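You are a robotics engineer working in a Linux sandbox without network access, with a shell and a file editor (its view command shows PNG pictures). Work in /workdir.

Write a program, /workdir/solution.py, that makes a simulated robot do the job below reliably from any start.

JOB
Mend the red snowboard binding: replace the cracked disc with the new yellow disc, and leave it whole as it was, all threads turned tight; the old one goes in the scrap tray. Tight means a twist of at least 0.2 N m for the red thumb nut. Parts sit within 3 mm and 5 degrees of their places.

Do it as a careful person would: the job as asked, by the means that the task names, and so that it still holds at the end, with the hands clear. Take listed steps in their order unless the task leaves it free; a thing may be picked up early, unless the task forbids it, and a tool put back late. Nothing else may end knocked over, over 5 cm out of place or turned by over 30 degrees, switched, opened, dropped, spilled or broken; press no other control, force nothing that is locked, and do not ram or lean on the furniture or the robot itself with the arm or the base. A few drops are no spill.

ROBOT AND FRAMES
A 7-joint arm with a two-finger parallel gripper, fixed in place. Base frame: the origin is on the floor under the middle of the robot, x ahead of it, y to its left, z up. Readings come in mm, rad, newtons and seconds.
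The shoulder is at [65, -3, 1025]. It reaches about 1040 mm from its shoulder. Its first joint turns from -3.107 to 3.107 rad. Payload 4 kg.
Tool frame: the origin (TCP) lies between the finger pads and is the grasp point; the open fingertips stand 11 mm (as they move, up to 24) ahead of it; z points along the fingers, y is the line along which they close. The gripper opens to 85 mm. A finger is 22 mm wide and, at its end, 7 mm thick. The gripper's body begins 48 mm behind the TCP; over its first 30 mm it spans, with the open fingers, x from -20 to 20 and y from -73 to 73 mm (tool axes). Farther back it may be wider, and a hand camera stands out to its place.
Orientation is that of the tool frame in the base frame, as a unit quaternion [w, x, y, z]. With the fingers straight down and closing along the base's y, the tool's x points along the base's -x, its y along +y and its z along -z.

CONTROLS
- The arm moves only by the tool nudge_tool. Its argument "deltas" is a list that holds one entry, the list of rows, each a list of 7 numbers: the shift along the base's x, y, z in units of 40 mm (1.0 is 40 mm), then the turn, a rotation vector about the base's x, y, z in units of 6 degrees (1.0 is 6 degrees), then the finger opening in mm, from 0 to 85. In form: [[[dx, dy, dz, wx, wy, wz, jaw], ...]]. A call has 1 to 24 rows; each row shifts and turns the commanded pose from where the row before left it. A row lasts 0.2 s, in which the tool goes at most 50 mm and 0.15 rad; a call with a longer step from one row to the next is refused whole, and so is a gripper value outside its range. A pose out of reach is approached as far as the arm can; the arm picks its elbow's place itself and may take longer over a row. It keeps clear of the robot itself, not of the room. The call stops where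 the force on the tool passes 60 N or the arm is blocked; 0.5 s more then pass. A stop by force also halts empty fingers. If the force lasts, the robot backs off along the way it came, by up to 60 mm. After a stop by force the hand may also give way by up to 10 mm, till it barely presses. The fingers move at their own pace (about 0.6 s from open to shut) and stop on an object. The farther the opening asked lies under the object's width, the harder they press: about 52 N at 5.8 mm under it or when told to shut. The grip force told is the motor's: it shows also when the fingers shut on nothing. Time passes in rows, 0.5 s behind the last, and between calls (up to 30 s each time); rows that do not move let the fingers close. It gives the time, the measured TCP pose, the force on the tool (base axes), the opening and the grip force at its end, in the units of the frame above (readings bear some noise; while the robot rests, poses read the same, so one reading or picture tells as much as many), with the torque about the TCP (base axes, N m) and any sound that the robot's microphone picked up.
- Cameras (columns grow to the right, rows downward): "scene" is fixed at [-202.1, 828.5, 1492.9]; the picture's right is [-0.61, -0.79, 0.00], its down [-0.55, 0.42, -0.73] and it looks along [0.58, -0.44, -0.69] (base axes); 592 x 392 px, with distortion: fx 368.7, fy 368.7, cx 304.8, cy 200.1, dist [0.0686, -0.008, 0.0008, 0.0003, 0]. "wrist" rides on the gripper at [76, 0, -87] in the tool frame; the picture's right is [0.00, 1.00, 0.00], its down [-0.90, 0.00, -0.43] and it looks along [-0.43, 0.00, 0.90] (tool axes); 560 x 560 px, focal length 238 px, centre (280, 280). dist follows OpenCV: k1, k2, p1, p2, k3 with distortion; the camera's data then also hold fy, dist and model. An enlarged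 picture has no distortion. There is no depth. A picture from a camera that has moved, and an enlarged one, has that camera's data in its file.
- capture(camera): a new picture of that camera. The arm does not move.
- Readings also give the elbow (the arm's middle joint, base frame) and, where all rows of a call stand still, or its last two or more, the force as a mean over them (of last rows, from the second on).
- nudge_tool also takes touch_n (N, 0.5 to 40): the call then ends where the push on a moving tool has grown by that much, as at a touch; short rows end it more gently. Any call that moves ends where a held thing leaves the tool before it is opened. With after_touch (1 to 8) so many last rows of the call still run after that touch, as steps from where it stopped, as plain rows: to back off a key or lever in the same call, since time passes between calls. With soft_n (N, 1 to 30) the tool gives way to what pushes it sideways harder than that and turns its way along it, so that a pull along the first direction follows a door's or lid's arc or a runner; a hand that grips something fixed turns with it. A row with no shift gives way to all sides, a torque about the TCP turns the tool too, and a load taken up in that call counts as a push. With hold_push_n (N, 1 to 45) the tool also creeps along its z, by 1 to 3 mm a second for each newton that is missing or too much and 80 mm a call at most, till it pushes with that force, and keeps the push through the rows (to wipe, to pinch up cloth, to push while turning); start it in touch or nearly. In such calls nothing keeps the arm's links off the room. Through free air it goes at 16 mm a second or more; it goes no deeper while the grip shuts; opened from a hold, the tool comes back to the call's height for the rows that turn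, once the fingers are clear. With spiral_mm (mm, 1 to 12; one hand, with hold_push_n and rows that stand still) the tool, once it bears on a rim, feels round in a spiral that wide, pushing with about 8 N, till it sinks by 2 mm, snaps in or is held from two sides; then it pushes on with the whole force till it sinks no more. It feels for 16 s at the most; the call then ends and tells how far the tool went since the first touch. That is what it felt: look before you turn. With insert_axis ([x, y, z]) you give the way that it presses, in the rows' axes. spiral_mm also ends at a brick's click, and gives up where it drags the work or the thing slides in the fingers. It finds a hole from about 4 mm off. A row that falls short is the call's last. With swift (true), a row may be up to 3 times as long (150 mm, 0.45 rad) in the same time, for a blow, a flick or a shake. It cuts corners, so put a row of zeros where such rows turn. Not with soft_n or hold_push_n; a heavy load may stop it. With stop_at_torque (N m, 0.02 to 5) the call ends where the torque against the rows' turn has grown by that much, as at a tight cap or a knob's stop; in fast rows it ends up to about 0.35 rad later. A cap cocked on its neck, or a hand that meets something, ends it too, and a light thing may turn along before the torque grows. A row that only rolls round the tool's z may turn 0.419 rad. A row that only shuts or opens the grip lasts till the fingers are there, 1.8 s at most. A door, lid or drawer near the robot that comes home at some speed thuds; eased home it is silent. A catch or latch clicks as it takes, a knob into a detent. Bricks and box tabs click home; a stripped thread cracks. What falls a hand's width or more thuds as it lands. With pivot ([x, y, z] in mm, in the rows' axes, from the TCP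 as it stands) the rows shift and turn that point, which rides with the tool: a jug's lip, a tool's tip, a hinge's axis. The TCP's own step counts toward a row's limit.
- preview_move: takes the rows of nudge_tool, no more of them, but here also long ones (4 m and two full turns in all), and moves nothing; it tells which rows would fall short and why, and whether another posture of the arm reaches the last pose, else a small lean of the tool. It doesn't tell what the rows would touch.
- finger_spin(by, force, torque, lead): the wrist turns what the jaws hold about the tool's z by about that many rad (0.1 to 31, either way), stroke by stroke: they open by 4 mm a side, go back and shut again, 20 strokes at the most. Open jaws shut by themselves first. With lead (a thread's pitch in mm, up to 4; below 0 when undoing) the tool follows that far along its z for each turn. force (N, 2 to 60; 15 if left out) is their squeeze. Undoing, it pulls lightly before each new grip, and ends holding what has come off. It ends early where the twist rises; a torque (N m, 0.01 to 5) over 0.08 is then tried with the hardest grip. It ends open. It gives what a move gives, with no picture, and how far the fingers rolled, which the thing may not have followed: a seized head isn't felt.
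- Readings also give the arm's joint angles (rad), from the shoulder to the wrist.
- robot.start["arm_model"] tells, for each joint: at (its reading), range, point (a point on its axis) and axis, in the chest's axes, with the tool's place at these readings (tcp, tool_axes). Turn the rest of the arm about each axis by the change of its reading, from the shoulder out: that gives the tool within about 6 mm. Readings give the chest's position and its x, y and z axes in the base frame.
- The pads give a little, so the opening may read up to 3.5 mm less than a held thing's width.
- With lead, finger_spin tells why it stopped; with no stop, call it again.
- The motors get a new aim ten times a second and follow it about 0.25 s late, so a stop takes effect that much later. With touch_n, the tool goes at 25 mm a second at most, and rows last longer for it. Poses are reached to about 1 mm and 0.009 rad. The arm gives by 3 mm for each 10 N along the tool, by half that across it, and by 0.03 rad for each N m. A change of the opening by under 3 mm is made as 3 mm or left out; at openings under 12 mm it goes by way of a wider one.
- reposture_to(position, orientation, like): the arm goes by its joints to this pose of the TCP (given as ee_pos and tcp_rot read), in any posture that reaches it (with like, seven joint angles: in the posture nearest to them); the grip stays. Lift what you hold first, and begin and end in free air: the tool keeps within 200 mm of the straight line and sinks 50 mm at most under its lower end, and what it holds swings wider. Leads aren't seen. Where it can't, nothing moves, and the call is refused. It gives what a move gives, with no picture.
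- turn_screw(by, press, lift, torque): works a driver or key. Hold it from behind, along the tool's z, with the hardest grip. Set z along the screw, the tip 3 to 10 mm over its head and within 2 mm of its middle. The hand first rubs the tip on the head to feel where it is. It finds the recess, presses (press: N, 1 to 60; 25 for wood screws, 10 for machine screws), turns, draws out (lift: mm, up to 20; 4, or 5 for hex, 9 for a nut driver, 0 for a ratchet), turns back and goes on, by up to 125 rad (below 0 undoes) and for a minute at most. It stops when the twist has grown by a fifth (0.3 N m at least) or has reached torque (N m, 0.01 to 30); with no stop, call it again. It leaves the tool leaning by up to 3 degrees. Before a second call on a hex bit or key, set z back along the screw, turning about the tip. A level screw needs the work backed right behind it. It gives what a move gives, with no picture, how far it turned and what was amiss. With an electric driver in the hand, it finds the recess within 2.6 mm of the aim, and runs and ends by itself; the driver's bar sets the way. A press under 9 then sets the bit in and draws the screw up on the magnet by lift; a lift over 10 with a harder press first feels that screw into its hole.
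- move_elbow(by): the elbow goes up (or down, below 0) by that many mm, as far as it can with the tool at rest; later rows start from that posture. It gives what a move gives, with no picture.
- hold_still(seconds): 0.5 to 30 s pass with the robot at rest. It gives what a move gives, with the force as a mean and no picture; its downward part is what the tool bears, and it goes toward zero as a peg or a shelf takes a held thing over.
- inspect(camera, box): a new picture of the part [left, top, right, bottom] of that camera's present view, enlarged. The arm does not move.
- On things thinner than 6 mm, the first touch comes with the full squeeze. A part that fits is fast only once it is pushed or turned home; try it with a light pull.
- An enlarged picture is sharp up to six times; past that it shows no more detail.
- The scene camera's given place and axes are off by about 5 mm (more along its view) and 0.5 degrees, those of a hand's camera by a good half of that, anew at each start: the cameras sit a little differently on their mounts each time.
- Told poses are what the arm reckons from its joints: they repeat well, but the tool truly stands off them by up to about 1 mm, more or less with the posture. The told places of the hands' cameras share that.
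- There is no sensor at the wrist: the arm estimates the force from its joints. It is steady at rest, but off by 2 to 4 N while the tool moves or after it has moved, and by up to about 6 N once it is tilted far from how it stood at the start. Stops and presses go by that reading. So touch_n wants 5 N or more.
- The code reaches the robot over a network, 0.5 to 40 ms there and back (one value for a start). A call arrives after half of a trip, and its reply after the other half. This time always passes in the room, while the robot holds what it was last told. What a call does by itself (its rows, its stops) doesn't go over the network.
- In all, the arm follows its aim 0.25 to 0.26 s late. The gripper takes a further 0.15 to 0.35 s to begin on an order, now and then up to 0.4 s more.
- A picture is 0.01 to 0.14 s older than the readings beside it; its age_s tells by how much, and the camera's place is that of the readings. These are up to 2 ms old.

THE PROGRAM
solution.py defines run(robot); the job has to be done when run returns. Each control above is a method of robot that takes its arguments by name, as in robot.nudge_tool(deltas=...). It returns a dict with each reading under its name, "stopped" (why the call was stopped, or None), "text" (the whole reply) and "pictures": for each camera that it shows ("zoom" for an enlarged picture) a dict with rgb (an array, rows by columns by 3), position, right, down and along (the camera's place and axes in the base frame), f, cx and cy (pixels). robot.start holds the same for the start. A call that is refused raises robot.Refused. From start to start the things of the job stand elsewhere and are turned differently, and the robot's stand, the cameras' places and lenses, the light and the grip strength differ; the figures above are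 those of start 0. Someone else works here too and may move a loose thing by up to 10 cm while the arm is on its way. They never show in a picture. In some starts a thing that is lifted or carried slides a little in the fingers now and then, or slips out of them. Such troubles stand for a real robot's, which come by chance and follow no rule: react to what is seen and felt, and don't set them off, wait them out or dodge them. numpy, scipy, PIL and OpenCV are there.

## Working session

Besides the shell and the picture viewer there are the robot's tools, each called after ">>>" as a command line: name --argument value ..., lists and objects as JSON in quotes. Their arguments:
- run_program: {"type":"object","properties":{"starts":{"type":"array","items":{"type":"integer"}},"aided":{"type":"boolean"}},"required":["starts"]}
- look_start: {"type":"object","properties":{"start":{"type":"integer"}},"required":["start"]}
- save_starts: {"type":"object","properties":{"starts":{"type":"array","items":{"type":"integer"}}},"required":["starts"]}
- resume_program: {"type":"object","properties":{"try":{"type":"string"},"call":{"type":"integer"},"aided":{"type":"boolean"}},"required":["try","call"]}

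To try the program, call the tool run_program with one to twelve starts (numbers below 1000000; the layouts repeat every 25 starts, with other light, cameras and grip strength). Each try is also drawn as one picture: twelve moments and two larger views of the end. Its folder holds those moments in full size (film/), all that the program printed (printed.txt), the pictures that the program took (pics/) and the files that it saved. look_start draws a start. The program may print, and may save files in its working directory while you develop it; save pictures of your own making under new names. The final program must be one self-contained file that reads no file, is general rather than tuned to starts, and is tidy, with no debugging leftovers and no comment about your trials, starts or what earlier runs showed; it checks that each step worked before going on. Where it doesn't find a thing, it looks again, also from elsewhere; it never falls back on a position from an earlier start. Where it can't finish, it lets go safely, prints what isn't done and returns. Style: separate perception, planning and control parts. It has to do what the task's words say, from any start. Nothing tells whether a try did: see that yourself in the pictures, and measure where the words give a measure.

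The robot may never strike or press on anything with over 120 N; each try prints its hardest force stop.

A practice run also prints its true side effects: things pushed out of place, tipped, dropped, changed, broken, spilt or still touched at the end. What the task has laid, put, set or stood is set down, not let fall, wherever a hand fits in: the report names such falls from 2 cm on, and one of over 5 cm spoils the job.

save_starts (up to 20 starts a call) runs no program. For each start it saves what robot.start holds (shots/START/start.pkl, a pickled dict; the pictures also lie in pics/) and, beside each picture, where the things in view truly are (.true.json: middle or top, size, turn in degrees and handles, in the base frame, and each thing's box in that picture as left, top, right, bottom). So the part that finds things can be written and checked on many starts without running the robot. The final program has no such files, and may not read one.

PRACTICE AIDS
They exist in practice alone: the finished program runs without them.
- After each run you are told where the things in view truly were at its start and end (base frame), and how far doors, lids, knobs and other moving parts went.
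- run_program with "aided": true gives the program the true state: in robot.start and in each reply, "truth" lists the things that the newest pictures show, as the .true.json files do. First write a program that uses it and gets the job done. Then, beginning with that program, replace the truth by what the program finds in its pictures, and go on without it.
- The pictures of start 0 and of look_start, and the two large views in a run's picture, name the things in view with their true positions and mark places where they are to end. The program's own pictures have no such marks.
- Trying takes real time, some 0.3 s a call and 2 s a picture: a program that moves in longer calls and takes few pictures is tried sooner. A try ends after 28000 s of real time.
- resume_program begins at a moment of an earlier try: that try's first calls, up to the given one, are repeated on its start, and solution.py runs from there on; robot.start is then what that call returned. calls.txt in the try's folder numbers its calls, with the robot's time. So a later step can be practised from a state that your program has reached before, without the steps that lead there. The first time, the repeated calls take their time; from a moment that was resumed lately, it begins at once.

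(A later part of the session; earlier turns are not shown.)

```bash
cd /workdir; cat src/d_vision.py
```

```text
# ================================================================ perception: pictures and model fits

HUES = {RED: 3, YELLOW: 4, BEIGE: 5, PALE: 6}


def hue_scores(rgb):
    """How red, yellow, beige and pale each pixel is, from 0 to 1."""
    r, g, b = np.moveaxis(rgb, -1, 0)
    red = (r - g - np.abs(g - b)) / (r + 25)
    yellow = (g - b - 0.6 * np.abs(r - g)) / (np.maximum(r, g) + 25)
    beige = np.minimum(yellow * 2.2, (0.42 - yellow) * 4)
    light = np.maximum(np.maximum(r, g), b)
    pale = np.minimum((np.minimum(np.minimum(r, g), b) / (light + 1) - 0.74) / 0.1, (light - 100) / 40)
    return np.clip(np.dstack([red / 0.45, (yellow - 0.1) / 0.25, beige / 0.35, pale]), 0, 1)


class View:
    """A picture with its pinhole camera; `tool` and `jaw` tell where the hand stood in it."""

    def __init__(self, picture, pose, balance=(1, 1, 1), tool=None, jaw=None):
        self.pose, self.tool, self.jaw = pose, tool, jaw
        self.f = float(picture["f"])
        self.centre = np.array([picture["cx"], picture["cy"]], float) - 0.5
        rgb = np.asarray(picture["rgb"])[..., :3]
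        if picture.get("dist") is not None:
            lens = np.array([[self.f, 0, self.centre[0]], [0, picture.get("fy", self.f), self.centre[1]], [0, 0, 1]])
            plain = lens.copy()
            plain[1, 1] = self.f
            rgb = cv2.undistort(rgb, lens, np.array(picture["dist"], float), None, plain)
        rgb = cv2.GaussianBlur(rgb.astype(np.float32), (0, 0), 0.6) * np.float32(balance)
        self.image = np.dstack([rgb, hue_scores(rgb)]).astype(np.float32)
        self.size = np.array(rgb.shape[1::-1])

    def hue(self, material):
        return self.image[..., HUES[material]]

    def pixels(self, local):
        """Pixels of points given in the camera's frame."""
        return local[..., :2] / np.maximum(local[..., 2:], 1e-3) * self.f + self.centre

    def project(self, points):
        return self.pixels(apply(inv(self.pose), points))

    def rays(self, pixels):
        flat = (np.asarray(pixels, float) - self.centre) / self.f
        return np.concatenate([flat, np.ones(flat.shape[:-1] + (1,))], -1)

    def on_level(self, pixels, z):
        """Where the pixels' rays meet the level z."""
        rays = self.rays(pixels) @ self.pose[:3, :3].T
        return self.pose[:3, 3] + rays * (z - self.pose[2, 3]) / np.minimum(rays[..., 2:], -1e-3)

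    def scale(self, point):
        """Pixels per mm at that point."""
        return self.f / max(apply(inv(self.pose), point)[2], 20)

    def holds(self, pixels, margin=0):
        return np.all((pixels >= margin) & (pixels <= self.size - 1 - margin), axis=-1)

    def sample(self, pixels):
        """Colour and hue scores at an array (n, m, 2) of pixel places."""
        where = np.asarray(pixels, np.float32)
        return np.dstack([cv2.remap(part, where, None, cv2.INTER_LINEAR, borderMode=cv2.BORDER_REPLICATE)
                          for part in (self.image[..., :3], self.image[..., 3:])])

    def hand(self):
        return [] if self.tool is None else [(hand_mesh(round(self.jaw)), self.tool)]


class Cover:
    """Tells which surface of a set of placed meshes a camera's rays meet first."""

    def __init__(self, view, bodies):
        corners, materials = [np.zeros((0, 3, 3))], [np.zeros(0, int)]
        for mesh, pose in bodies:
            triangles = apply(inv(view.pose) @ pose, mesh.points)[mesh.faces]
            facing = np.linalg.det(triangles) < -1e-6
            corners.append(triangles[facing])
            materials.append(mesh.materials[facing])
        corners = np.concatenate(corners)
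        self.view = view
        self.materials = np.append(np.concatenate(materials), OPEN_AIR)
        self.walls = np.cross(corners, np.roll(corners, -1, axis=1)).astype(np.float32)
        self.volumes = np.linalg.det(corners).astype(np.float32)

    def first(self, pixels):
        """Depth and material of the nearest surface at each pixel."""
        rays = self.view.rays(pixels).astype(np.float32)
        a, b, c = (rays @ self.walls[:, k].T for k in range(3))
        depth = np.full((len(rays), len(self.materials)), 1e6, np.float32)
        depth[:, -1] = 1e5
        row, face = np.nonzero((a <= 0) & (b <= 0) & (c <= 0))
        depth[row, face] = self.volumes[face] / np.minimum(a[row, face] + b[row, face] + c[row, face], -1e-6)
        nearest = depth.argmin(1)
        return depth[np.arange(len(rays)), nearest], self.materials[nearest]

    def chart(self, grid):
        """The material seen at each point of a grid of pixels."""
        parts = np.array_split(grid.reshape(-1, 2), grid.size // 8000 + 1)
        return np.concatenate([self.first(part)[1] for part in parts]).reshape(grid.shape[:2])


class Outline:
    """Points on the visible contours of one placed mesh, and the picture's edges next to them."""

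    def __init__(self, view, mesh, pose, cover, spacing=4.0):
        local = apply(inv(view.pose) @ pose, mesh.points)
        facing = np.linalg.det(local[mesh.faces]) < 0
        pair = facing[mesh.edge_faces]
        chosen = (pair[:, 0] != pair[:, 1]) & (local[mesh.edges, 2].min(1) > 15)
        edges = mesh.edges[chosen]
        faces = np.where(pair[chosen, 0], mesh.edge_faces[chosen, 0], mesh.edge_faces[chosen, 1])
        flat = view.pixels(local)
        along = flat[edges[:, 1]] - flat[edges[:, 0]]
        normals = unit(along[:, ::-1] * (1, -1))
        inward = flat[mesh.faces[faces]].mean(1) - flat[edges[:, 0]]
        normals *= np.where((normals * inward).sum(1) > 0, -1, 1)[:, None]
        ends = np.concatenate([[0], np.cumsum(np.minimum(np.linalg.norm(along, axis=1), 600))])
        marks = np.arange(spacing / 2, ends[-1], max(spacing, ends[-1] / 900))
        which = np.searchsorted(ends, marks) - 1
        share = ((marks - ends[which]) / np.diff(ends)[which])[:, None]
        seen = local[edges[which, 0]] * (1 - share) + local[edges[which, 1]] * share
        pixels, normals = view.pixels(seen), normals[which]
        outside = cover.first(pixels + 2.5 * normals)
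        keep = (view.holds(pixels, 4) & (cover.first(pixels)[0] > seen[:, 2] - 0.7)
                & (outside[1] != HAND) & (outside[1] != mesh.materials[faces[which]])
                & ((outside[0] > seen[:, 2] - 8) | (outside[1] == OPEN_AIR)))
        self.view, self.ends, self.share = view, edges[which][keep], share[keep]
        self.points = mesh.points[self.ends[:, 0]] * (1 - self.share) + mesh.points[self.ends[:, 1]] * self.share
        self.pixels, self.normals = pixels[keep], normals[keep]
        self.inside, self.outside = mesh.materials[faces[which]][keep], outside[1][keep]
        self.hued = np.isin(self.inside, list(HUES)) | np.isin(self.outside, list(HUES))
        self.hued &= self.inside != SLOT
        self.found = np.zeros(len(self.points), bool)
        self.targets = self.pixels

    def search(self, reach):
        """Find each point's edge within `reach` pixels: by hue where a side has one, else by contrast."""
        if not len(self.points):
            return self
        step = 0.5 if reach <= 8 else 1.0
        gap = 2
        offsets = np.arange(-round(reach / step) - 3 * gap, round(reach / step) + 3 * gap + 1) * step
        line = self.pixels[:, None] + self.normals[:, None] * offsets[:, None]
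        across = self.normals[:, None, ::-1] * (1, -1)
        profile = sum(self.view.sample(line + k * across) for k in (-1.2, 0, 1.2)) / 3
        contrast = np.linalg.norm(profile[:, gap:-3 * gap, :3] - profile[:, 3 * gap:-gap, :3], axis=2)
        drop = profile[:, :-4 * gap] - profile[:, 4 * gap:]
        offsets = offsets[2 * gap:-2 * gap]
        strength = contrast / (25 + 0.3 * profile[:, 2 * gap:-2 * gap, :3].max(2))
        for side, sign in ((self.outside, -1), (self.inside, 1)):
            for material, channel in HUES.items():
                rows = self.hued & (side == material)
                strength[rows] = sign * drop[rows, :, channel]
        rows = np.arange(len(strength))
        best = (strength * np.exp(-0.5 * (offsets / reach) ** 2)).argmax(1)
        near = np.abs(offsets - offsets[best, None]) <= 1.6
        peak = np.where(near, contrast, 0).argmax(1)
        inner = np.clip(peak, 1, len(offsets) - 2)
        before, top, after = (contrast[rows, inner + k] for k in (-1, 0, 1))
        fraction = np.clip(0.5 * (after - before) / np.maximum(2 * top - before - after, 1e-3), -1, 1)
        self.targets = self.pixels + self.normals * (offsets[inner] + fraction * step)[:, None]
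        self.found = (strength[rows, best] > 0.2) & (peak == inner) & (self.hued | (reach <= 4))
        return self

    def misses(self, in_camera):
        """Pixel distances to the found edges if the mesh has this pose in the camera's frame."""
        return ((self.view.pixels(apply(in_camera, self.points)) - self.targets) * self.normals).sum(1)


def solve(residuals, values, spread, scale, rounds=3):
    """Robust Gauss-Newton; `spread` is how far each unknown is expected to lie from zero."""
    values, prior = np.array(values, float), np.diag(1 / np.square(spread))
    for _ in range(rounds):
        now = residuals(values)
        slopes = np.stack([(residuals(values + 0.01 * axis) - now) / 0.01 for axis in np.eye(len(values))], 1)
        weights = 1 / (1 + (now / scale) ** 2) / max(scale, 1.5) ** 2
        values -= np.linalg.solve(slopes.T @ (slopes * weights[:, None]) + prior,
                                  slopes.T @ (weights * now) + prior @ values)
    return values


def fit(views, mesh, pose, others, spread, reach, pivot=None, camera_spread=None):
    """Move a mesh from `pose` until its outlines lie on the pictures' edges, up to `reach` mm away.

    `spread` tells how far it may shift and turn in the frame `pivot`; with `camera_spread` the
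    views' camera is moved on its mount as well.  Gives the pose, the share of the outline that
    agrees, and the camera's correction.
    """
    pivot = shift(*apply(pose, mesh.middle)) if pivot is None else pivot
    relative, cameras = inv(pivot) @ pose, [view.pose for view in views]
    spread = np.concatenate([spread, camera_spread or []])
    values = np.zeros(len(spread))

    def split(values):
        return pivot @ screw(values[:6]) @ relative, screw(values[6:]) if camera_spread else HOME

    def misses(values):
        pose, mount = split(values)
        return np.concatenate([outline.misses(inv(camera @ mount) @ pose)[outline.found]
                               for outline, camera in zip(outlines, cameras)])

    reaches = [reach * 0.6 ** step for step in range(12) if reach * 0.6 ** step > 1] + [1, 1]
    for reach in reaches:
        outlines, widths = [], []
        for view in views:
            widths.append(max(3.0, reach * view.scale(pivot[:3, 3])))
            cover = Cover(view, [(mesh, pose)] + others + view.hand())
            outlines.append(Outline(view, mesh, pose, cover).search(widths[-1]))
        if sum(outline.found.sum() for outline in outlines) < 12:
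            return pose, 0.0, HOME
        values = solve(misses, values, spread, max(widths) / 4)
        pose, mount = split(values)
        for view, camera in zip(views, cameras):
            view.pose = camera @ mount
    agrees = [(outline.found & (np.abs(outline.misses(inv(view.pose) @ pose)) < width / 2))[outline.hued]
              for outline, view, width in zip(outlines, views, widths)]
    agrees = np.concatenate(agrees)
    return pose, float(agrees.sum() / (len(agrees) + 5)), mount


def pixel_grid(middle, pitch, count):
    steps = np.arange(-count, count + 1) * pitch
    return np.stack(np.meshgrid(middle[0] + steps, middle[1] + steps), -1)


def grown(mask, radius):
    disc = cv2.getStructuringElement(cv2.MORPH_ELLIPSE, (2 * radius + 1,) * 2)
    return cv2.dilate(mask.astype(np.uint8), disc).astype(np.float32)


def unexplained(view, material, others, grid, pitch):
    """On a grid of pixels: the hue that neither known things nor the hand account for, and where one can tell."""
    chart = Cover(view, others + view.hand()).chart(grid)
    known = np.isin(chart, (material, HAND, DECK) if material == PALE else (material, HAND))
    clear = (1 - grown(known, 1)) * view.holds(grid)
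    hue = cv2.GaussianBlur(view.hue(material), (0, 0), max(pitch / 2.5, 0.3))
    return cv2.remap(hue, grid.astype(np.float32), None, cv2.INTER_LINEAR) * clear, clear


def spots(view, mesh, material, others, level, allowed, count=4):
    """Points at about that level where the view shows most of the hue unexplained."""
    pitch = 3
    grid = pixel_grid(view.size / 2, pitch, view.size.max() // (2 * pitch))
    hue = unexplained(view, material, others, grid, pitch)[0]
    points = view.on_level(grid, level)
    hue = np.where(allowed(points) & (hue > 0.45), hue, 0)
    found = []
    for _ in range(count):
        row, column = np.unravel_index(cv2.GaussianBlur(hue, (0, 0), 3).argmax(), hue.shape)
        near = np.linalg.norm(points - points[row, column], axis=2) < mesh.radius
        if hue[near].sum() < 2:
            break
        found.append(np.average(points[near], axis=0, weights=hue[near]))
        hue[near] = 0
    return found


class Matcher:
    """Slides the picture of a mesh over the hue that one view shows round a point."""

    def __init__(self, view, mesh, material, others, point):
        self.view, self.mesh, self.material, self.point = view, mesh, material, point
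        self.pitch = max(1.25 * mesh.radius * view.scale(point) / 36, 0.7)
        self.count = int(1.25 * mesh.radius * view.scale(point) / self.pitch) + 4
        self.grid = pixel_grid(view.project(point), self.pitch, 2 * self.count)
        self.hue, self.clear = unexplained(view, material, others, self.grid, self.pitch)

    def best(self, turn):
        """For the mesh turned this way: the best likeness, 0 to 1, and the ray on which its middle then lies."""
        inner = slice(self.count, -self.count)
        pose = shift(*self.point) @ turn @ shift(*-self.mesh.middle)
        chart = Cover(self.view, [(self.mesh, pose)]).chart(self.grid[inner, inner])
        shape = cv2.GaussianBlur((chart == self.material).astype(np.float32), (0, 0), 0.6)
        shared, shown, round_it = (cv2.matchTemplate(image, template, cv2.TM_CCORR) for image, template in (
            (self.hue, shape), (self.clear, shape), (self.hue, grown(chart != OPEN_AIR, 4))))
        likeness = 2 * shared / (0.75 * shown + 0.25 * shape.sum() + round_it + 3)
        row, column = np.unravel_index(likeness.argmax(), likeness.shape)
        ray = self.view.pose[:3, :3] @ self.view.rays(self.grid[row + self.count, column + self.count])
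        return float(likeness[row, column]), unit(ray)


def guesses(views, mesh, material, others, point, turns, level=None):
    """Poses near a point for each of the turns, the likeliest first; `level` is the height of the mesh's middle."""
    matchers = [Matcher(view, mesh, material, others, point) for view in views]
    found = []
    for turn in turns:
        scores, rays = zip(*(matcher.best(turn) for matcher in matchers))
        across = [np.eye(3) - np.outer(ray, ray) for ray in rays]
        upright = np.diag([0, 0, 1e-3 if level is None else 1e3])
        middle = np.linalg.solve(sum(across) + upright, sum(plane @ view.pose[:3, 3] for plane, view in zip(across, views))
                                 + upright @ (0, 0, point[2] if level is None else level))
        found.append((float(np.mean(scores)), shift(*middle) @ turn @ shift(*-mesh.middle)))
    return sorted(found, key=lambda guess: -guess[0])
```

```bash
cd /workdir; cat src/f_plan.py src/g_arm.py; cat dev/core.py dev/exp.py dev/mk.sh
```

```text
# ================================================================ planning

DOWNWARD = np.diag([1.0, -1.0, -1.0, 1.0])
UPPER_ARM, FOREARM, WRIST_TO_TCP = 420.7, 314.5, 309.5


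def hand_pose(point, facing, tilt=0.0):
    """Fingers down with the camera's side toward `facing`, the tips swung that way by `tilt`."""
    return shift(*point) @ rot_z(facing) @ rot_y(-tilt) @ DOWNWARD


def lean_and_facing(pose):
    """Splits a tool's orientation into a lean away from straight down and a heading."""
    lean = unit(np.cross((0, 0, -1), pose[:3, 2])) * tilt_of(pose @ DOWNWARD)
    return lean, heading((spin(-lean) @ pose)[:3, 0])


def stretch(post, pose):
    """The distance from shoulder to wrist, and the wrist's bend, with the elbow up."""
    wrist = apply(pose, (0, 0, -WRIST_TO_TCP)) - post
    span = length(wrist)
    slope = np.arcsin(wrist[2] / span) - np.arccos(min((span ** 2 + FOREARM ** 2 - UPPER_ARM ** 2) / (2 * span * FOREARM), 1))
    forearm = np.append(unit(wrist[:2]) * np.cos(slope), np.sin(slope))
    return span, float(np.degrees(np.arccos(forearm @ pose[:3, 2])))


def wall_grip(place, depth, swing):
    """A grip over the highback's rim, `place` panels off its middle, swung in the wall's plane."""
    def at(points, index):
        return np.array([np.interp(index + 7, np.arange(15), points[:, axis]) for axis in range(3)])
    rim = at(HIGHBACK_RIM, place)
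    up = unit(rim - at(HIGHBACK_FOOT, place))
    ends = [at(HIGHBACK_RIM, place + side) for side in (-0.9, 0.9)]
    outward = unit(np.cross(ends[1] - ends[0], up))
    pose = np.eye(4)
    pose[:3, :3] = np.stack([np.cross(outward, -up), outward, -up], 1)
    pose[:3, 3] = rim - depth * up - outward * (WALL + 0.6) / 2
    return pose @ rot_y(swing)
# ================================================================ control: the arm

class Arm:
    """Moves the tool and keeps the latest readings, all in the frame `self.frame`."""

    def __init__(self, robot):
        self.robot, self.frame, self.reply = robot, np.eye(4), robot.start
        self.aim, self.jaw = self.tool, 85.0

    @property
    def tool(self):
        pose = shift(*self.reply["ee_pos"])
        pose[:3, :3] = Rotation.from_quat(np.roll(self.reply["tcp_rot"], -1)).as_matrix()
        return inv(self.frame) @ pose

    @property
    def force(self):
        return self.frame[:3, :3].T @ self.reply["wrist_force"]

    @property
    def width(self):
        return float(self.reply["grip_width"])

    @property
    def post(self):
        """A point on the first joint's axis, level with the shoulder."""
        return apply(inv(self.frame), np.add(self.reply["chest position"], (60, 0, 0)))

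    def reframe(self, frame):
        """Go over to a frame given in the present one."""
        self.frame, self.aim = self.frame @ frame, inv(frame) @ self.aim

    def twist(self, pose):
        """How far the camera is turned from pointing away from the robot."""
        return wrap(lean_and_facing(pose)[1] - heading(pose[:3, 3] - self.post))

    def route(self, goal, step):
        """Poses from the aim to the goal, turning the way that the last joint allows."""
        (lean, facing), (goal_lean, goal_facing) = lean_and_facing(self.aim), lean_and_facing(goal)
        joint = np.degrees(self.reply["joint angles"][6])
        swing = wrap(heading(goal[:3, 3] - self.post) - heading(self.aim[:3, 3] - self.post))
        turn = wrap(joint + goal_facing - facing - swing) - joint + swing
        if abs(wrap(turn)) < 15:
            turn = wrap(turn)
        offset = goal[:3, 3] - self.aim[:3, 3]
        count = int(max(length(offset) / step, np.hypot(turn, length(goal_lean - lean)) / 7)) + 1
        return [shift(*self.aim[:3, 3] + t * offset) @ spin(lean + t * (goal_lean - lean))
                @ hand_pose((0, 0, 0), facing + t * turn) for t in np.arange(1, count + 1) / count]

    def send(self, poses, **options):
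        """Run through the poses; returns why that ended early, or None."""
        for first in range(0, len(poses), 24):
            rows = []
            for pose in poses[first:first + 24]:
                offset, turn = pose[:3, 3] - self.aim[:3, 3], rotvec(pose @ inv(self.aim))
                rows.append([*self.frame[:3, :3] @ offset / 40, *self.frame[:3, :3] @ turn / 6, self.jaw])
                self.aim = pose
            self.reply = self.robot.nudge_tool(deltas=[np.array(rows).tolist()], **options)
            if self.reply["stopped"]:
                self.aim = self.tool
                return self.reply["stopped"]
        return None

    def move(self, goal, step=40.0, **options):
        return self.send(self.route(goal, step), **options)

    def rest(self, rows=2, **options):
        return self.send([self.aim] * rows, **options)

    def set_jaw(self, opening):
        self.jaw = float(np.clip(opening, 0, 85))
        return self.rest(3)
import sys, types, glob, pickle
sys.path.insert(0,'/workdir/dev')
import numpy as np, cv2
np.set_printoptions(suppress=True, precision=2, linewidth=200)
S=types.ModuleType('S')
exec(compile(''.join(open(f).read() for f in sorted(glob.glob('/workdir/src/*.py'))),'S','exec'),S.__dict__)
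def draw(view, bodies, scale=1, outl=None, hand=False):
    im=(255*(np.clip(view.image[...,:3],0,255)/255)**.75).astype(np.uint8)
    im=cv2.resize(im,None,fx=scale,fy=scale,interpolation=cv2.INTER_CUBIC)
    cov=S.Cover(view,list(bodies)+view.hand())
    for m,p in bodies:
        o=S.Outline(view,m,p,cov)
        for q,h in zip(o.pixels,o.hued): cv2.circle(im,tuple(((q+.5)*scale-.5).round().astype(int).tolist()),1 if scale>1 else 0,(0,255,0) if h else (0,255,255),-1)
    if hand:
        g=np.stack(np.meshgrid(np.arange(0,560,5),np.arange(0,560,5)),-1).reshape(-1,2)
        for q in g[cov.first(g)[1]==S.HAND]: cv2.circle(im,tuple((q*scale).astype(int).tolist()),0,(255,0,255),-1)
    return im
def sheet(ims, cols=3, f='/workdir/pics/m.png'):
    h=max(i.shape[0] for i in ims); w=max(i.shape[1] for i in ims)
    W=np.zeros((h*((len(ims)+cols-1)//cols),w*cols,3),np.uint8)
    for k,i in enumerate(ims): W[(k//cols)*h:(k//cols)*h+i.shape[0],(k%cols)*w:(k%cols)*w+i.shape[1]]=i
    cv2.imwrite(f,W[...,::-1])

MOUNT=np.eye(4); MOUNT[:3,:3]=np.array([[0,1,0],[-.9029,0,-.4299],[-.4299,0,.9029]]).T; MOUNT[:3,3]=76.3,0,-86.8
def told(pic):
    C=np.eye(4); C[:3,:3]=np.array([pic['right'],pic['down'],pic['along']]).T; C[:3,3]=pic['position']; return C
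def load(f,mount=MOUNT,frame=np.eye(4),balance=(1,1,1)):
    d=pickle.load(open(f,'rb')); T=S.inv(frame)@d['tool']
    scene=d['pic']['rgb'].shape[0]!=560
    v=S.View(d['pic'],S.inv(d['frame']@frame)@told(d['pic']) if scene else T@mount,balance,T,d['jaw']); v.d=d; return v
def pp(P): return f"{P[:3,3].round(2)} {S.rotvec(P).round(2)}"
# experiment helpers
import pickle, time
from PIL import Image
np.set_printoptions(suppress=True, linewidth=200, precision=1)
def log(a, tag=''):
    r=a.reply; T=a.tool; lean,fac=lean_and_facing(T)
    extra=[l for l in r['text'].split('\n') if not l.startswith(('time_s','ee_pos','tcp_rot','wrist_','grip_w','grasp_f','joint a','elbow','chest','truth','joints allow','mean force'))]
    print(f"[{r['time_s']:.0f}] {tag} p={T[:3,3]} l={lean[:2]} f={fac:.1f} F={a.force} T={np.round(a.frame[:3,:3].T@r['wrist_torque'],2).tolist()} w={a.width} g={r['grasp_force']} {' | '.join(x[:110] for x in extra)}")
def truth(a,*names,cams=('wrist',)):
    seen={}
    for c in cams:
        t=a.robot.capture(camera=c).get('truth') or []
        for x in (t['things'] if isinstance(t,dict) else t): seen[x['name']]=x
    for n,x in seen.items():
        if not names or any(k in n for k in names):
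            print('    T',n,apply(inv(a.frame),x.get('centre',x.get('top'))),'yaw',x.get('yaw'),'tilt',x.get('tilt'),x.get('foot_top_z'))
def shot(a,name,box=None,cam='wrist'):
    r=a.robot.capture(camera=cam) if box is None else a.robot.inspect(camera=cam,box=box)
    pic=list(r['pictures'].values())[0]
    pickle.dump(dict(pic=pic,tool=a.tool,frame=a.frame,jaw=a.width,truth=r.get('truth')),open(name+'.pkl','wb')); Image.fromarray(pic['rgb']).save(name+'.png')
#!/bin/bash
# mk.sh exp-file : sources + experiment helpers + experiment -> solution.py
cd /workdir; python3 - "$@" <<'P'
import sys,glob
t='\n\n'.join(open(f).read().strip('\n')+'\n' for f in sorted(glob.glob('src/*.py'))+(['dev/exp.py']+sys.argv[1:] if sys.argv[1:] else []))
open('solution.py','w').write(t); compile(t,'solution.py','exec')
P
```

```bash
cd /workdir; cat dev/e2.py; cat dev/e3.py
```

```text
def things(a):
    seen={}
    for c in ('scene','wrist'):
        t=a.robot.capture(camera=c).get('truth') or []
        for x in (t['things'] if isinstance(t,dict) else t): seen[x['name']]=x
    return seen
def up(p,z): return shift(0,0,z)@p
def back(p,d): return p@shift(0,0,-d)
def setup(robot):
    a=Arm(robot); t=robot.start['truth']; T={x['name']:x for x in (t['things'] if isinstance(t,dict) else t)}
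    b=T['red baseplate']; f=rot_z(45); f[:3,3]=np.array(b['centre'])-[3,3,16]; f[2,3]=772; a.reframe(f); return a,T
def fine(a,g):
    a.move(g,20); a.rest()
    if length(a.tool[:3,3]-g[:3,3])>.5: a.aim=shift(*.7*(a.tool[:3,3]-g[:3,3]))@g; a.move(g)
def pick(a,G,opening,clear=60,tag=''):
    a.jaw=opening
    if a.aim[2,3]<back(G,clear)[2,3]+40: a.move(up(a.aim,back(G,clear)[2,3]+40-a.aim[2,3]))
    a.move(up(back(G,clear),40)); a.move(back(G,clear)); fine(a,back(G,15)); a.move(G,10,touch_n=8); a.set_jaw(0); log(a,tag+' shut')
def pull(a,G,z,tag):
    a.move(up(G,18),3); log(a,tag+' pulled'); a.move(up(G,z))
def put(a,P,z,opening,tag,clear=60):
    a.move(up(P,z)); a.move(up(P,8)); a.move(up(P,-6),3,touch_n=6); log(a,tag+' down'); a.set_jaw(opening); a.move(back(a.aim,clear))
def insert(a,G,z,entry,opening,tag,press=True):
    a.move(up(G,z)); fine(a,up(G,entry+4)); log(a,tag+' over'); shot(a,tag+'_over')
    a.move(up(G,-6),5,touch_n=7); log(a,tag+' touch')
    if a.tool[2,3]>G[2,3]+3.5:
        a.rest(5,hold_push_n=10,spiral_mm=4,insert_axis=[0,0,-1]); log(a,tag+' spiral')
    if press and 'snap' not in a.reply['text']:
        a.move(up(a.aim,-24),3,touch_n=32); log(a,tag+' press')
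    a.set_jaw(opening); a.move(back(a.aim,60)); truth(a,tag)
def roll(a,deg,step=23.,**o):
    n=int(abs(deg)/step)+1; p=a.aim
    return a.send([p@rot_z(-deg*k/n) for k in range(1,n+1)],**o)
def j7(a): return np.degrees(a.reply['joint angles'][6])
def jaw(a,w): a.jaw=w; a.rest(1)
def nut_off(a,x):
    G=hand_pose((x,0,43),-160); pick(a,G,36,25,'nut')
    for k in range(9):
        a.move(up(a.aim,1)); roll(a,166-j7(a)); log(a,f' stroke {k}')
        if k>=4:
            z=a.tool[2,3]; p=a.aim; a.move(up(p,4)); log(a,'  test')
            if a.tool[2,3]>z+2.5: break
            a.move(p)
        jaw(a,34); roll(a,-166-j7(a)); jaw(a,0)
    a.move(up(a.aim,25)); truth(a,'nut')
def nut_on(a,x,P):
    pick(a,P,36,25,'nut'); a.move(up(P,50))
    G=hand_pose((x,0,43),160); a.move(up(G,35)); fine(a,up(G,12)); log(a,'nut over'); shot(a,f'nut_over{x}')
    a.move(up(G,-2),3,touch_n=6); log(a,'nut touch'); truth(a,'nut')
    for k in range(10):
        a.move(up(a.aim,-1)); r=roll(a,-166-j7(a),23 if k<4 else 7,stop_at_torque=.25); log(a,f' stroke {k}'); truth(a,'nut')
        if r: break
        jaw(a,34); roll(a,166-j7(a)); jaw(a,0)
    for k in range(3): roll(a,-2); log(a,'  more')
    jaw(a,36); a.move(up(a.aim,40))
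def run(robot):
    a,T=setup(robot); a.move(hand_pose((-60,0,260),0,25)); T.update(things(a))
    GS=hand_pose((STRAP_X,0,90),90); PS=shift(105,-160,-18.2)@GS
    GH=wall_grip(-3,16,27); PH=shift(-152.7,-160,-35.5)@GH
    GF=hand_pose((10,0,37),0); PF=shift(0,135,-5)@GF
    pick(a,GS,62,40,'strap'); pull(a,GS,35,'strap'); a.move(shift(0,-160,35)@GS); put(a,PS,53,62,'strap')
    pick(a,GH,30,50,'highback'); pull(a,GH,25,'highback'); shot(a,'hb_held'); truth(a,'red highback')
    a.move(shift(-152.7,0,25)@GH); put(a,PH,60,30,'highback'); truth(a,'red highback')
    a.move(up(a.aim,50)); pick(a,GF,78,40,'footbed'); pull(a,GF,45,'footbed'); put(a,PF,50,70,'footbed')
    PN=[hand_pose((5,y,26),0) for y in (-115,-175)]
    for x,P in zip((25,-25),PN): nut_off(a,x); put(a,P,55,36,'nut')
    GD=hand_pose((0,0,32),0); pick(a,GD,48,30,'old'); pull(a,GD,60,'old')
    tr=apply(inv(a.frame),T['bind scrap']['top']); P=hand_pose((tr[0],tr[1],3.6),0); print('tray',tr,stretch(a.post,P))
    P=about(tr,spin(3*np.cross(unit(tr-a.post),[0,0,1])))@P
    put(a,P,85,48,'old')
    y=T['yellow disc']; D=shift(*apply(inv(a.frame),y['centre'])[:2],TABLE-.5)@rot_z(y['yaw']+45); best=None
    for f in (0,180,90,105,75,270,255,285):
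        for t in (20,25,30,35,40,45,50):
            w=48 if f%180==0 else 85; g=hand_pose((0,0,FLANGE_TOP+1),f,t)@shift(11 if f%180==0 else 8,0,0)@shift(0,0,-tip_reach(30 if w==48 else 81))
            if w==85: g=shift(0,0,-1.5)@g
            s,b=stretch(a.post,D@g); c=t+(w>50)*20+abs(wrap(f,90))
            if s<718 and b<110 and (best is None or c<best[0]): best=(c,g,w,f,t,s)
    c,g,w,f,t,s=best; print('disc grip',f,t,w,s)
    pick(a,D@g,w,60,'yellow'); a.move(up(D@g,110)); shot(a,'yel_held'); truth(a,'yellow')
    if abs(wrap(f))>=180 or f in (75,90,105): g=rot_z(180)@g
    insert(a,g,78,23,w,'yellow',False)
    for x,P in zip((25,-25),PN): nut_on(a,x,P)
    truth(a,'red','yellow')
    pick(a,PF,70,40,'footbed'); a.move(up(PF,50)); insert(a,GF,45,9,78,'footbed')
    a.move(up(a.aim,70)); pick(a,PH,30,50,'highback'); a.move(up(PH,60)); a.move(shift(-152.7,0,25)@GH); insert(a,GH,25,15,30,'highback')
    a.move(up(a.aim,50)); pick(a,PS,62,40,'strap'); a.move(up(PS,53)); a.move(shift(0,-160,35)@GS); insert(a,GS,35,15,62,'strap')
def things(a):
    seen={}
    for c in ('scene','wrist'):
        t=a.robot.capture(camera=c).get('truth') or []
        for x in (t['things'] if isinstance(t,dict) else t): seen[x['name']]=x
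    return seen
def up(p,z): return shift(0,0,z)@p
def back(p,d): return p@shift(0,0,-d)
def setup(robot):
    a=Arm(robot); t=robot.start['truth']; T={x['name']:x for x in (t['things'] if isinstance(t,dict) else t)}
    b=T['red baseplate']; f=rot_z(b['yaw']+90); f[:3,3]=np.array(b['centre'])-[3,3,16]; f[2,3]=772; a.reframe(f); return a,T
def fine(a,g):
    a.move(g,20); a.rest()
    if length(a.tool[:3,3]-g[:3,3])>.5: a.aim=shift(*.7*(a.tool[:3,3]-g[:3,3]))@g; a.move(g)
def pick(a,G,opening,clear=60,tag=''):
    a.jaw=opening
    if a.aim[2,3]<back(G,clear)[2,3]+40: a.move(up(a.aim,back(G,clear)[2,3]+40-a.aim[2,3]))
    a.move(up(back(G,clear),40)); a.move(back(G,clear)); fine(a,back(G,15)); a.move(G,10,touch_n=8); a.set_jaw(0); log(a,tag+' shut')
def pull(a,G,z,tag):
    a.move(up(G,18),3); log(a,tag+' pulled'); a.move(up(G,z))
def put(a,P,z,opening,tag,clear=60):
    a.move(up(P,z)); a.move(up(P,8)); a.move(up(P,-6),3,touch_n=6); log(a,tag+' down'); a.set_jaw(opening); a.move(back(a.aim,clear))
def insert(a,G,z,entry,opening,tag,press=True):
    a.move(up(G,z)); fine(a,up(G,entry+4)); log(a,tag+' over'); shot(a,tag+'_over')
    a.move(up(G,-6),5,touch_n=7); log(a,tag+' touch')
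    if a.tool[2,3]>G[2,3]+3.5:
        a.rest(5,hold_push_n=10,spiral_mm=4,insert_axis=[0,0,-1]); log(a,tag+' spiral')
    if press and 'snap' not in a.reply['text']:
        a.move(up(a.aim,-24),3,touch_n=32); log(a,tag+' press')
    a.set_jaw(opening); a.move(back(a.aim,60)); truth(a,tag)
def roll(a,deg,step=23.,**o):
    n=int(abs(deg)/step)+1; p=a.aim
    return a.send([p@rot_z(-deg*k/n) for k in range(1,n+1)],**o)
def j7(a): return np.degrees(a.reply['joint angles'][6])
def jaw(a,w): a.jaw=w; a.rest(1)
def nut_off(a,x):
    G=hand_pose((x,0,43),-160); pick(a,G,36,25,'nut')
    for k in range(9):
        a.move(up(a.aim,1)); roll(a,166-j7(a)); log(a,f' stroke {k}')
        if k>=4:
            z=a.tool[2,3]; p=a.aim; a.move(up(p,4)); log(a,'  test')
            if a.tool[2,3]>z+2.5: break
            a.move(p)
        jaw(a,34); roll(a,-166-j7(a)); jaw(a,0)
    a.move(up(a.aim,25)); truth(a,'nut')
def nut_on(a,x,P):
    pick(a,P,36,25,'nut'); a.move(up(P,50))
    G=hand_pose((x,0,43),160); a.move(up(G,35)); fine(a,up(G,12)); log(a,'nut over'); shot(a,f'nut_over{x}')
    a.move(up(G,-2),3,touch_n=6); log(a,'nut touch'); truth(a,'nut')
    for k in range(10):
        a.move(up(a.aim,-1)); r=roll(a,-166-j7(a),23 if k<4 else 7,stop_at_torque=.25); log(a,f' stroke {k}'); truth(a,'nut')
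        if r: break
        jaw(a,34); roll(a,166-j7(a)); jaw(a,0)
    for k in range(3): roll(a,-2); log(a,'  more')
    jaw(a,36); a.move(up(a.aim,40))

MOUNT=np.eye(4); MOUNT[:3,:3]=np.array([[0,1,0],[-.903,0,-.43],[-.43,0,.903]]).T; MOUNT[:3,3]=76.3,0,-86.8
def eye(p,dist,facing,pitch):
    T=hand_pose((0,0,0),facing,25.46+pitch); C=T@MOUNT
    return shift(*(np.array(p)-dist*C[:3,2]-C[:3,3]))@T
def zoom(a,name,p,r,cam='wrist'):
    if cam=='wrist': C=a.tool@MOUNT; f=237.5; c=np.array([280,280]); size=np.array([560,560])
    else:
        q=a.robot.start['pictures']['scene']; C=np.eye(4); C[:3,:3]=np.array([q['right'],q['down'],q['along']]).T; C[:3,3]=q['position']; C=inv(a.frame)@C; f=q['f']; c=np.array([q['cx'],q['cy']]); size=np.array([592,392])
    l=apply(inv(C),p); h=min(r*f/l[2],190); u=np.clip(l[:2]/l[2]*f+c,h,size-h)
    shot(a,name,[int(u[0]-h),int(u[1]-h),int(u[0]+h),int(u[1]+h)],cam)
def mean(a): a.rest(3); return a
def run(robot):
    a,T=setup(robot); k={(-523,28):0,(-622,-72):11,(-622,-23):6,(-572,-122):5,(-455,-80):3}
    k=k[min(k,key=lambda q:length(a.post[:2]-q))]; print('case',k,a.post)
    s=1 if j7(a)>0 else -1
    for n,f in enumerate((s*100,0,-s*100)):
        a.move(eye((0,0,40),270,f,-5)); a.rest(); zoom(a,f'sv{n}',(10,0,50),125)
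        if n<2: shot(a,f'sf{n}')
    zoom(a,'ss',(10,0,50),150,'scene')
    if k in (5,6,11):
        a.move(eye((40,380,-32),420,35,15)); a.rest(); shot(a,'far0'); T.update(things(a))
        p=apply(inv(a.frame),T['yellow disc']['centre']); a.move(eye(p,230,heading(p-a.post),10)); a.rest(); shot(a,'far1'); zoom(a,'far1z',p,65); log(a,'far')
        a.move(up(a.aim,100))
    GS=hand_pose((STRAP_X,0,90),90); PS=shift(105,-160,-18.2)@GS
    GH={0:wall_grip(-3,16,27),11:wall_grip(-3,16,27),6:wall_grip(-2.5,16,33),5:wall_grip(-3.5,16,20)}[k]
    GF=hand_pose((10,0,37),0); PF=shift(0,135,-5)@GF
    pick(a,GS,62,40,'strap'); pull(a,GS,35,'strap'); zoom(a,'strap_heldz',(STRAP_X,0,90),90); a.move(shift(0,-160,35)@GS); put(a,PS,53,62,'strap')
    a.jaw=30; a.move(up(a.aim,40)); a.move(up(back(GH,45),10)); a.aim=a.tool; fine(a,back(GH,30)); a.move(GH,10); a.set_jaw(0); log(a,'hb shut')
    a.rest(15,soft_n=2); log(a,'soft'); print(a.reply['text'][-160:]); a.aim=a.tool; a.rest(); log(a,'rest')
    G=a.tool; print('grip',G[:3].round(3).tolist(),'rel',(inv(GH)@G)[:3,3],rotvec(inv(GH)@G))
    pull(a,G,20,'highback'); a.rest(); truth(a,'red highback'); zoom(a,'hb_heldz',(70,0,100),110); zoom(a,'hb_helds',(40,0,80),130,'scene')
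    if k:
        for n in range(2):
            fine(a,up(G,19)); a.move(up(G,-6),5,touch_n=7); log(a,'touch')
            if a.tool[2,3]>G[2,3]+4: a.rest(5,hold_push_n=10,spiral_mm=4,insert_axis=[0,0,-1]); log(a,'spiral')
            a.move(up(a.aim,-26),3,touch_n=38); log(a,'press'); truth(a,'red highback')
            if n==0: pull(a,G,20,'highback')
        a.set_jaw(30); a.move(back(a.aim,45)); return
    PH=shift(-152.7,-160,-35.5)@G
    a.move(shift(-152.7,0,25)@G); put(a,PH,60,30,'highback')
    a.move(up(a.aim,50)); pick(a,GF,78,40,'footbed'); pull(a,GF,45,'footbed'); put(a,PF,50,70,'footbed')
    def tz(n,d):
        out=[]
        for i in range(n):
            roll(a,d); out.append(a.reply['wrist_torque'][2])
            if 'heard' in a.reply['text']: out.append(a.reply['text'].split('heard')[1][:12])
        print('  tz',d,out); truth(a,'nut')
    pick(a,hand_pose((-25,0,43),0),36,25,'nut'); truth(a,'nut'); tz(6,10); tz(3,20)
    a.reply=robot.finger_spin(by=6,lead=1,torque=.4,force=30); log(a,'fspin'); print(a.reply['text'][-260:]); truth(a,'nut'); a.aim=a.tool
    a.jaw=36; a.move(up(a.aim,25))
    pick(a,hand_pose((25,0,43),100),36,25,'nut'); truth(a,'nut'); tz(3,20); tz(6,-10); tz(6,-10); tz(6,-10); tz(6,-10); tz(6,-10)
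```

View /workdir/start0/pics/000_scene.png

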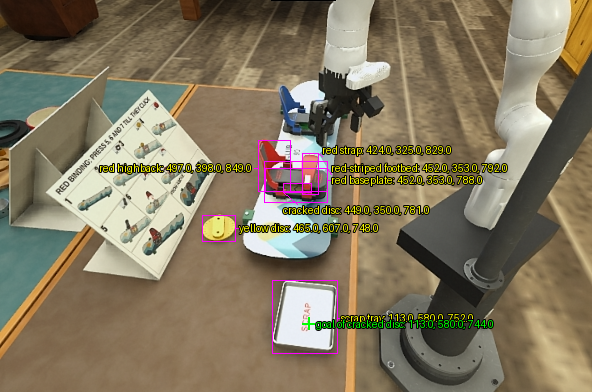

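```bash
cd /workdir; cat dev/mont.py dev/layouts.py; ls runs/016_start0 runs/016_start11 runs/015_start11; python3 dev/mont.py pics/m.png 3 0 runs/016_start0/sv0.png runs/016_start0/sv1.png runs/016_start0/sv2.png runs/016_start6/far0.png runs/016_start6/far1z.png runs/016_start6/hb_heldz.png
```

```text
import sys
from PIL import Image
out=sys.argv[1]; cols=int(sys.argv[2]); rot=int(sys.argv[3]); fs=sys.argv[4:]
ims=[Image.open(f).convert('RGB').rotate(rot) for f in fs]
w=max(i.width for i in ims); h=max(i.height for i in ims)
W=Image.new('RGB',(w*cols,h*((len(ims)+cols-1)//cols)))
for k,i in enumerate(ims): W.paste(i,((k%cols)*w,(k//cols)*h))
W.save(out)
import json, pickle, numpy as np
def layout(k):
    T={}
    for c in ('wrist','scene'):
        for t in json.load(open(f'/workdir/shots/{k}/pics/000_{c}.true.json'))['things']: T[t['name']]=t
    return T
if __name__=='__main__':
    for k in range(13):
        T=layout(k); b=T['red baseplate']; yaw=b['yaw']+90
        s=np.array(T['red highback']['centre'][:2])-b['centre'][:2]; a=np.degrees(np.arctan2(s[1],s[0]))
        yaw=yaw+180*round((a-yaw)/180); c,sn=np.cos(np.radians(yaw)),np.sin(np.radians(yaw)); R=np.array([[c,-sn],[sn,c]])
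        O=np.array(b['centre'][:2])-R@[4.2,0]; f=lambda p:(R.T@(np.array(p[:2])-O)).round().tolist()
        y=T.get('yellow disc'); t=T.get('bind scrap'); st=pickle.load(open(f'/workdir/shots/{k}/start.pkl','rb'))
        print(k,O.round(),yaw,'robot',f([60,0]),'disc',y and (f(y['centre']),y['yaw']+90-yaw,round(np.hypot(y['centre'][0]-60,y['centre'][1]))),'tray',t and (f(t['top']),t['yaw']-yaw),'tcp',f(st['ee_pos']),st['ee_pos'][2],st['joint angles'][6],st['chest position'][2])
runs/015_start11:
calls.txt
film
film.png
footbed_over.pkl
footbed_over.png
hb_held.pkl
hb_held.png
highback_over.pkl
highback_over.png
nut_over-25.pkl
nut_over-25.png
nut_over25.pkl
nut_over25.png
pics
printed.txt
solution.py
strap_over.pkl
strap_over.png
yel_held.pkl
yel_held.png
yellow_over.pkl
yellow_over.png

runs/016_start0:
calls.txt
film
film.png
hb_helds.pkl
hb_helds.png
hb_heldz.pkl
hb_heldz.png
pics
printed.txt
sf0.pkl
sf0.png
sf1.pkl
sf1.png
solution.py
ss.pkl
ss.png
strap_heldz.pkl
strap_heldz.png
sv0.pkl
sv0.png
sv1.pkl
sv1.png
sv2.pkl
sv2.png

runs/016_start11:
calls.txt
far0.pkl
far0.png
far1.pkl
far1.png
far1z.pkl
far1z.png
film
film.png
hb_helds.pkl
hb_helds.png
hb_heldz.pkl
hb_heldz.png
pics
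printed.txt
sf0.pkl
sf0.png
sf1.pkl
sf1.png
solution.py
ss.pkl
ss.png
strap_heldz.pkl
strap_heldz.png
sv0.pkl
sv0.png
sv1.pkl
sv1.png
sv2.pkl
sv2.png
```

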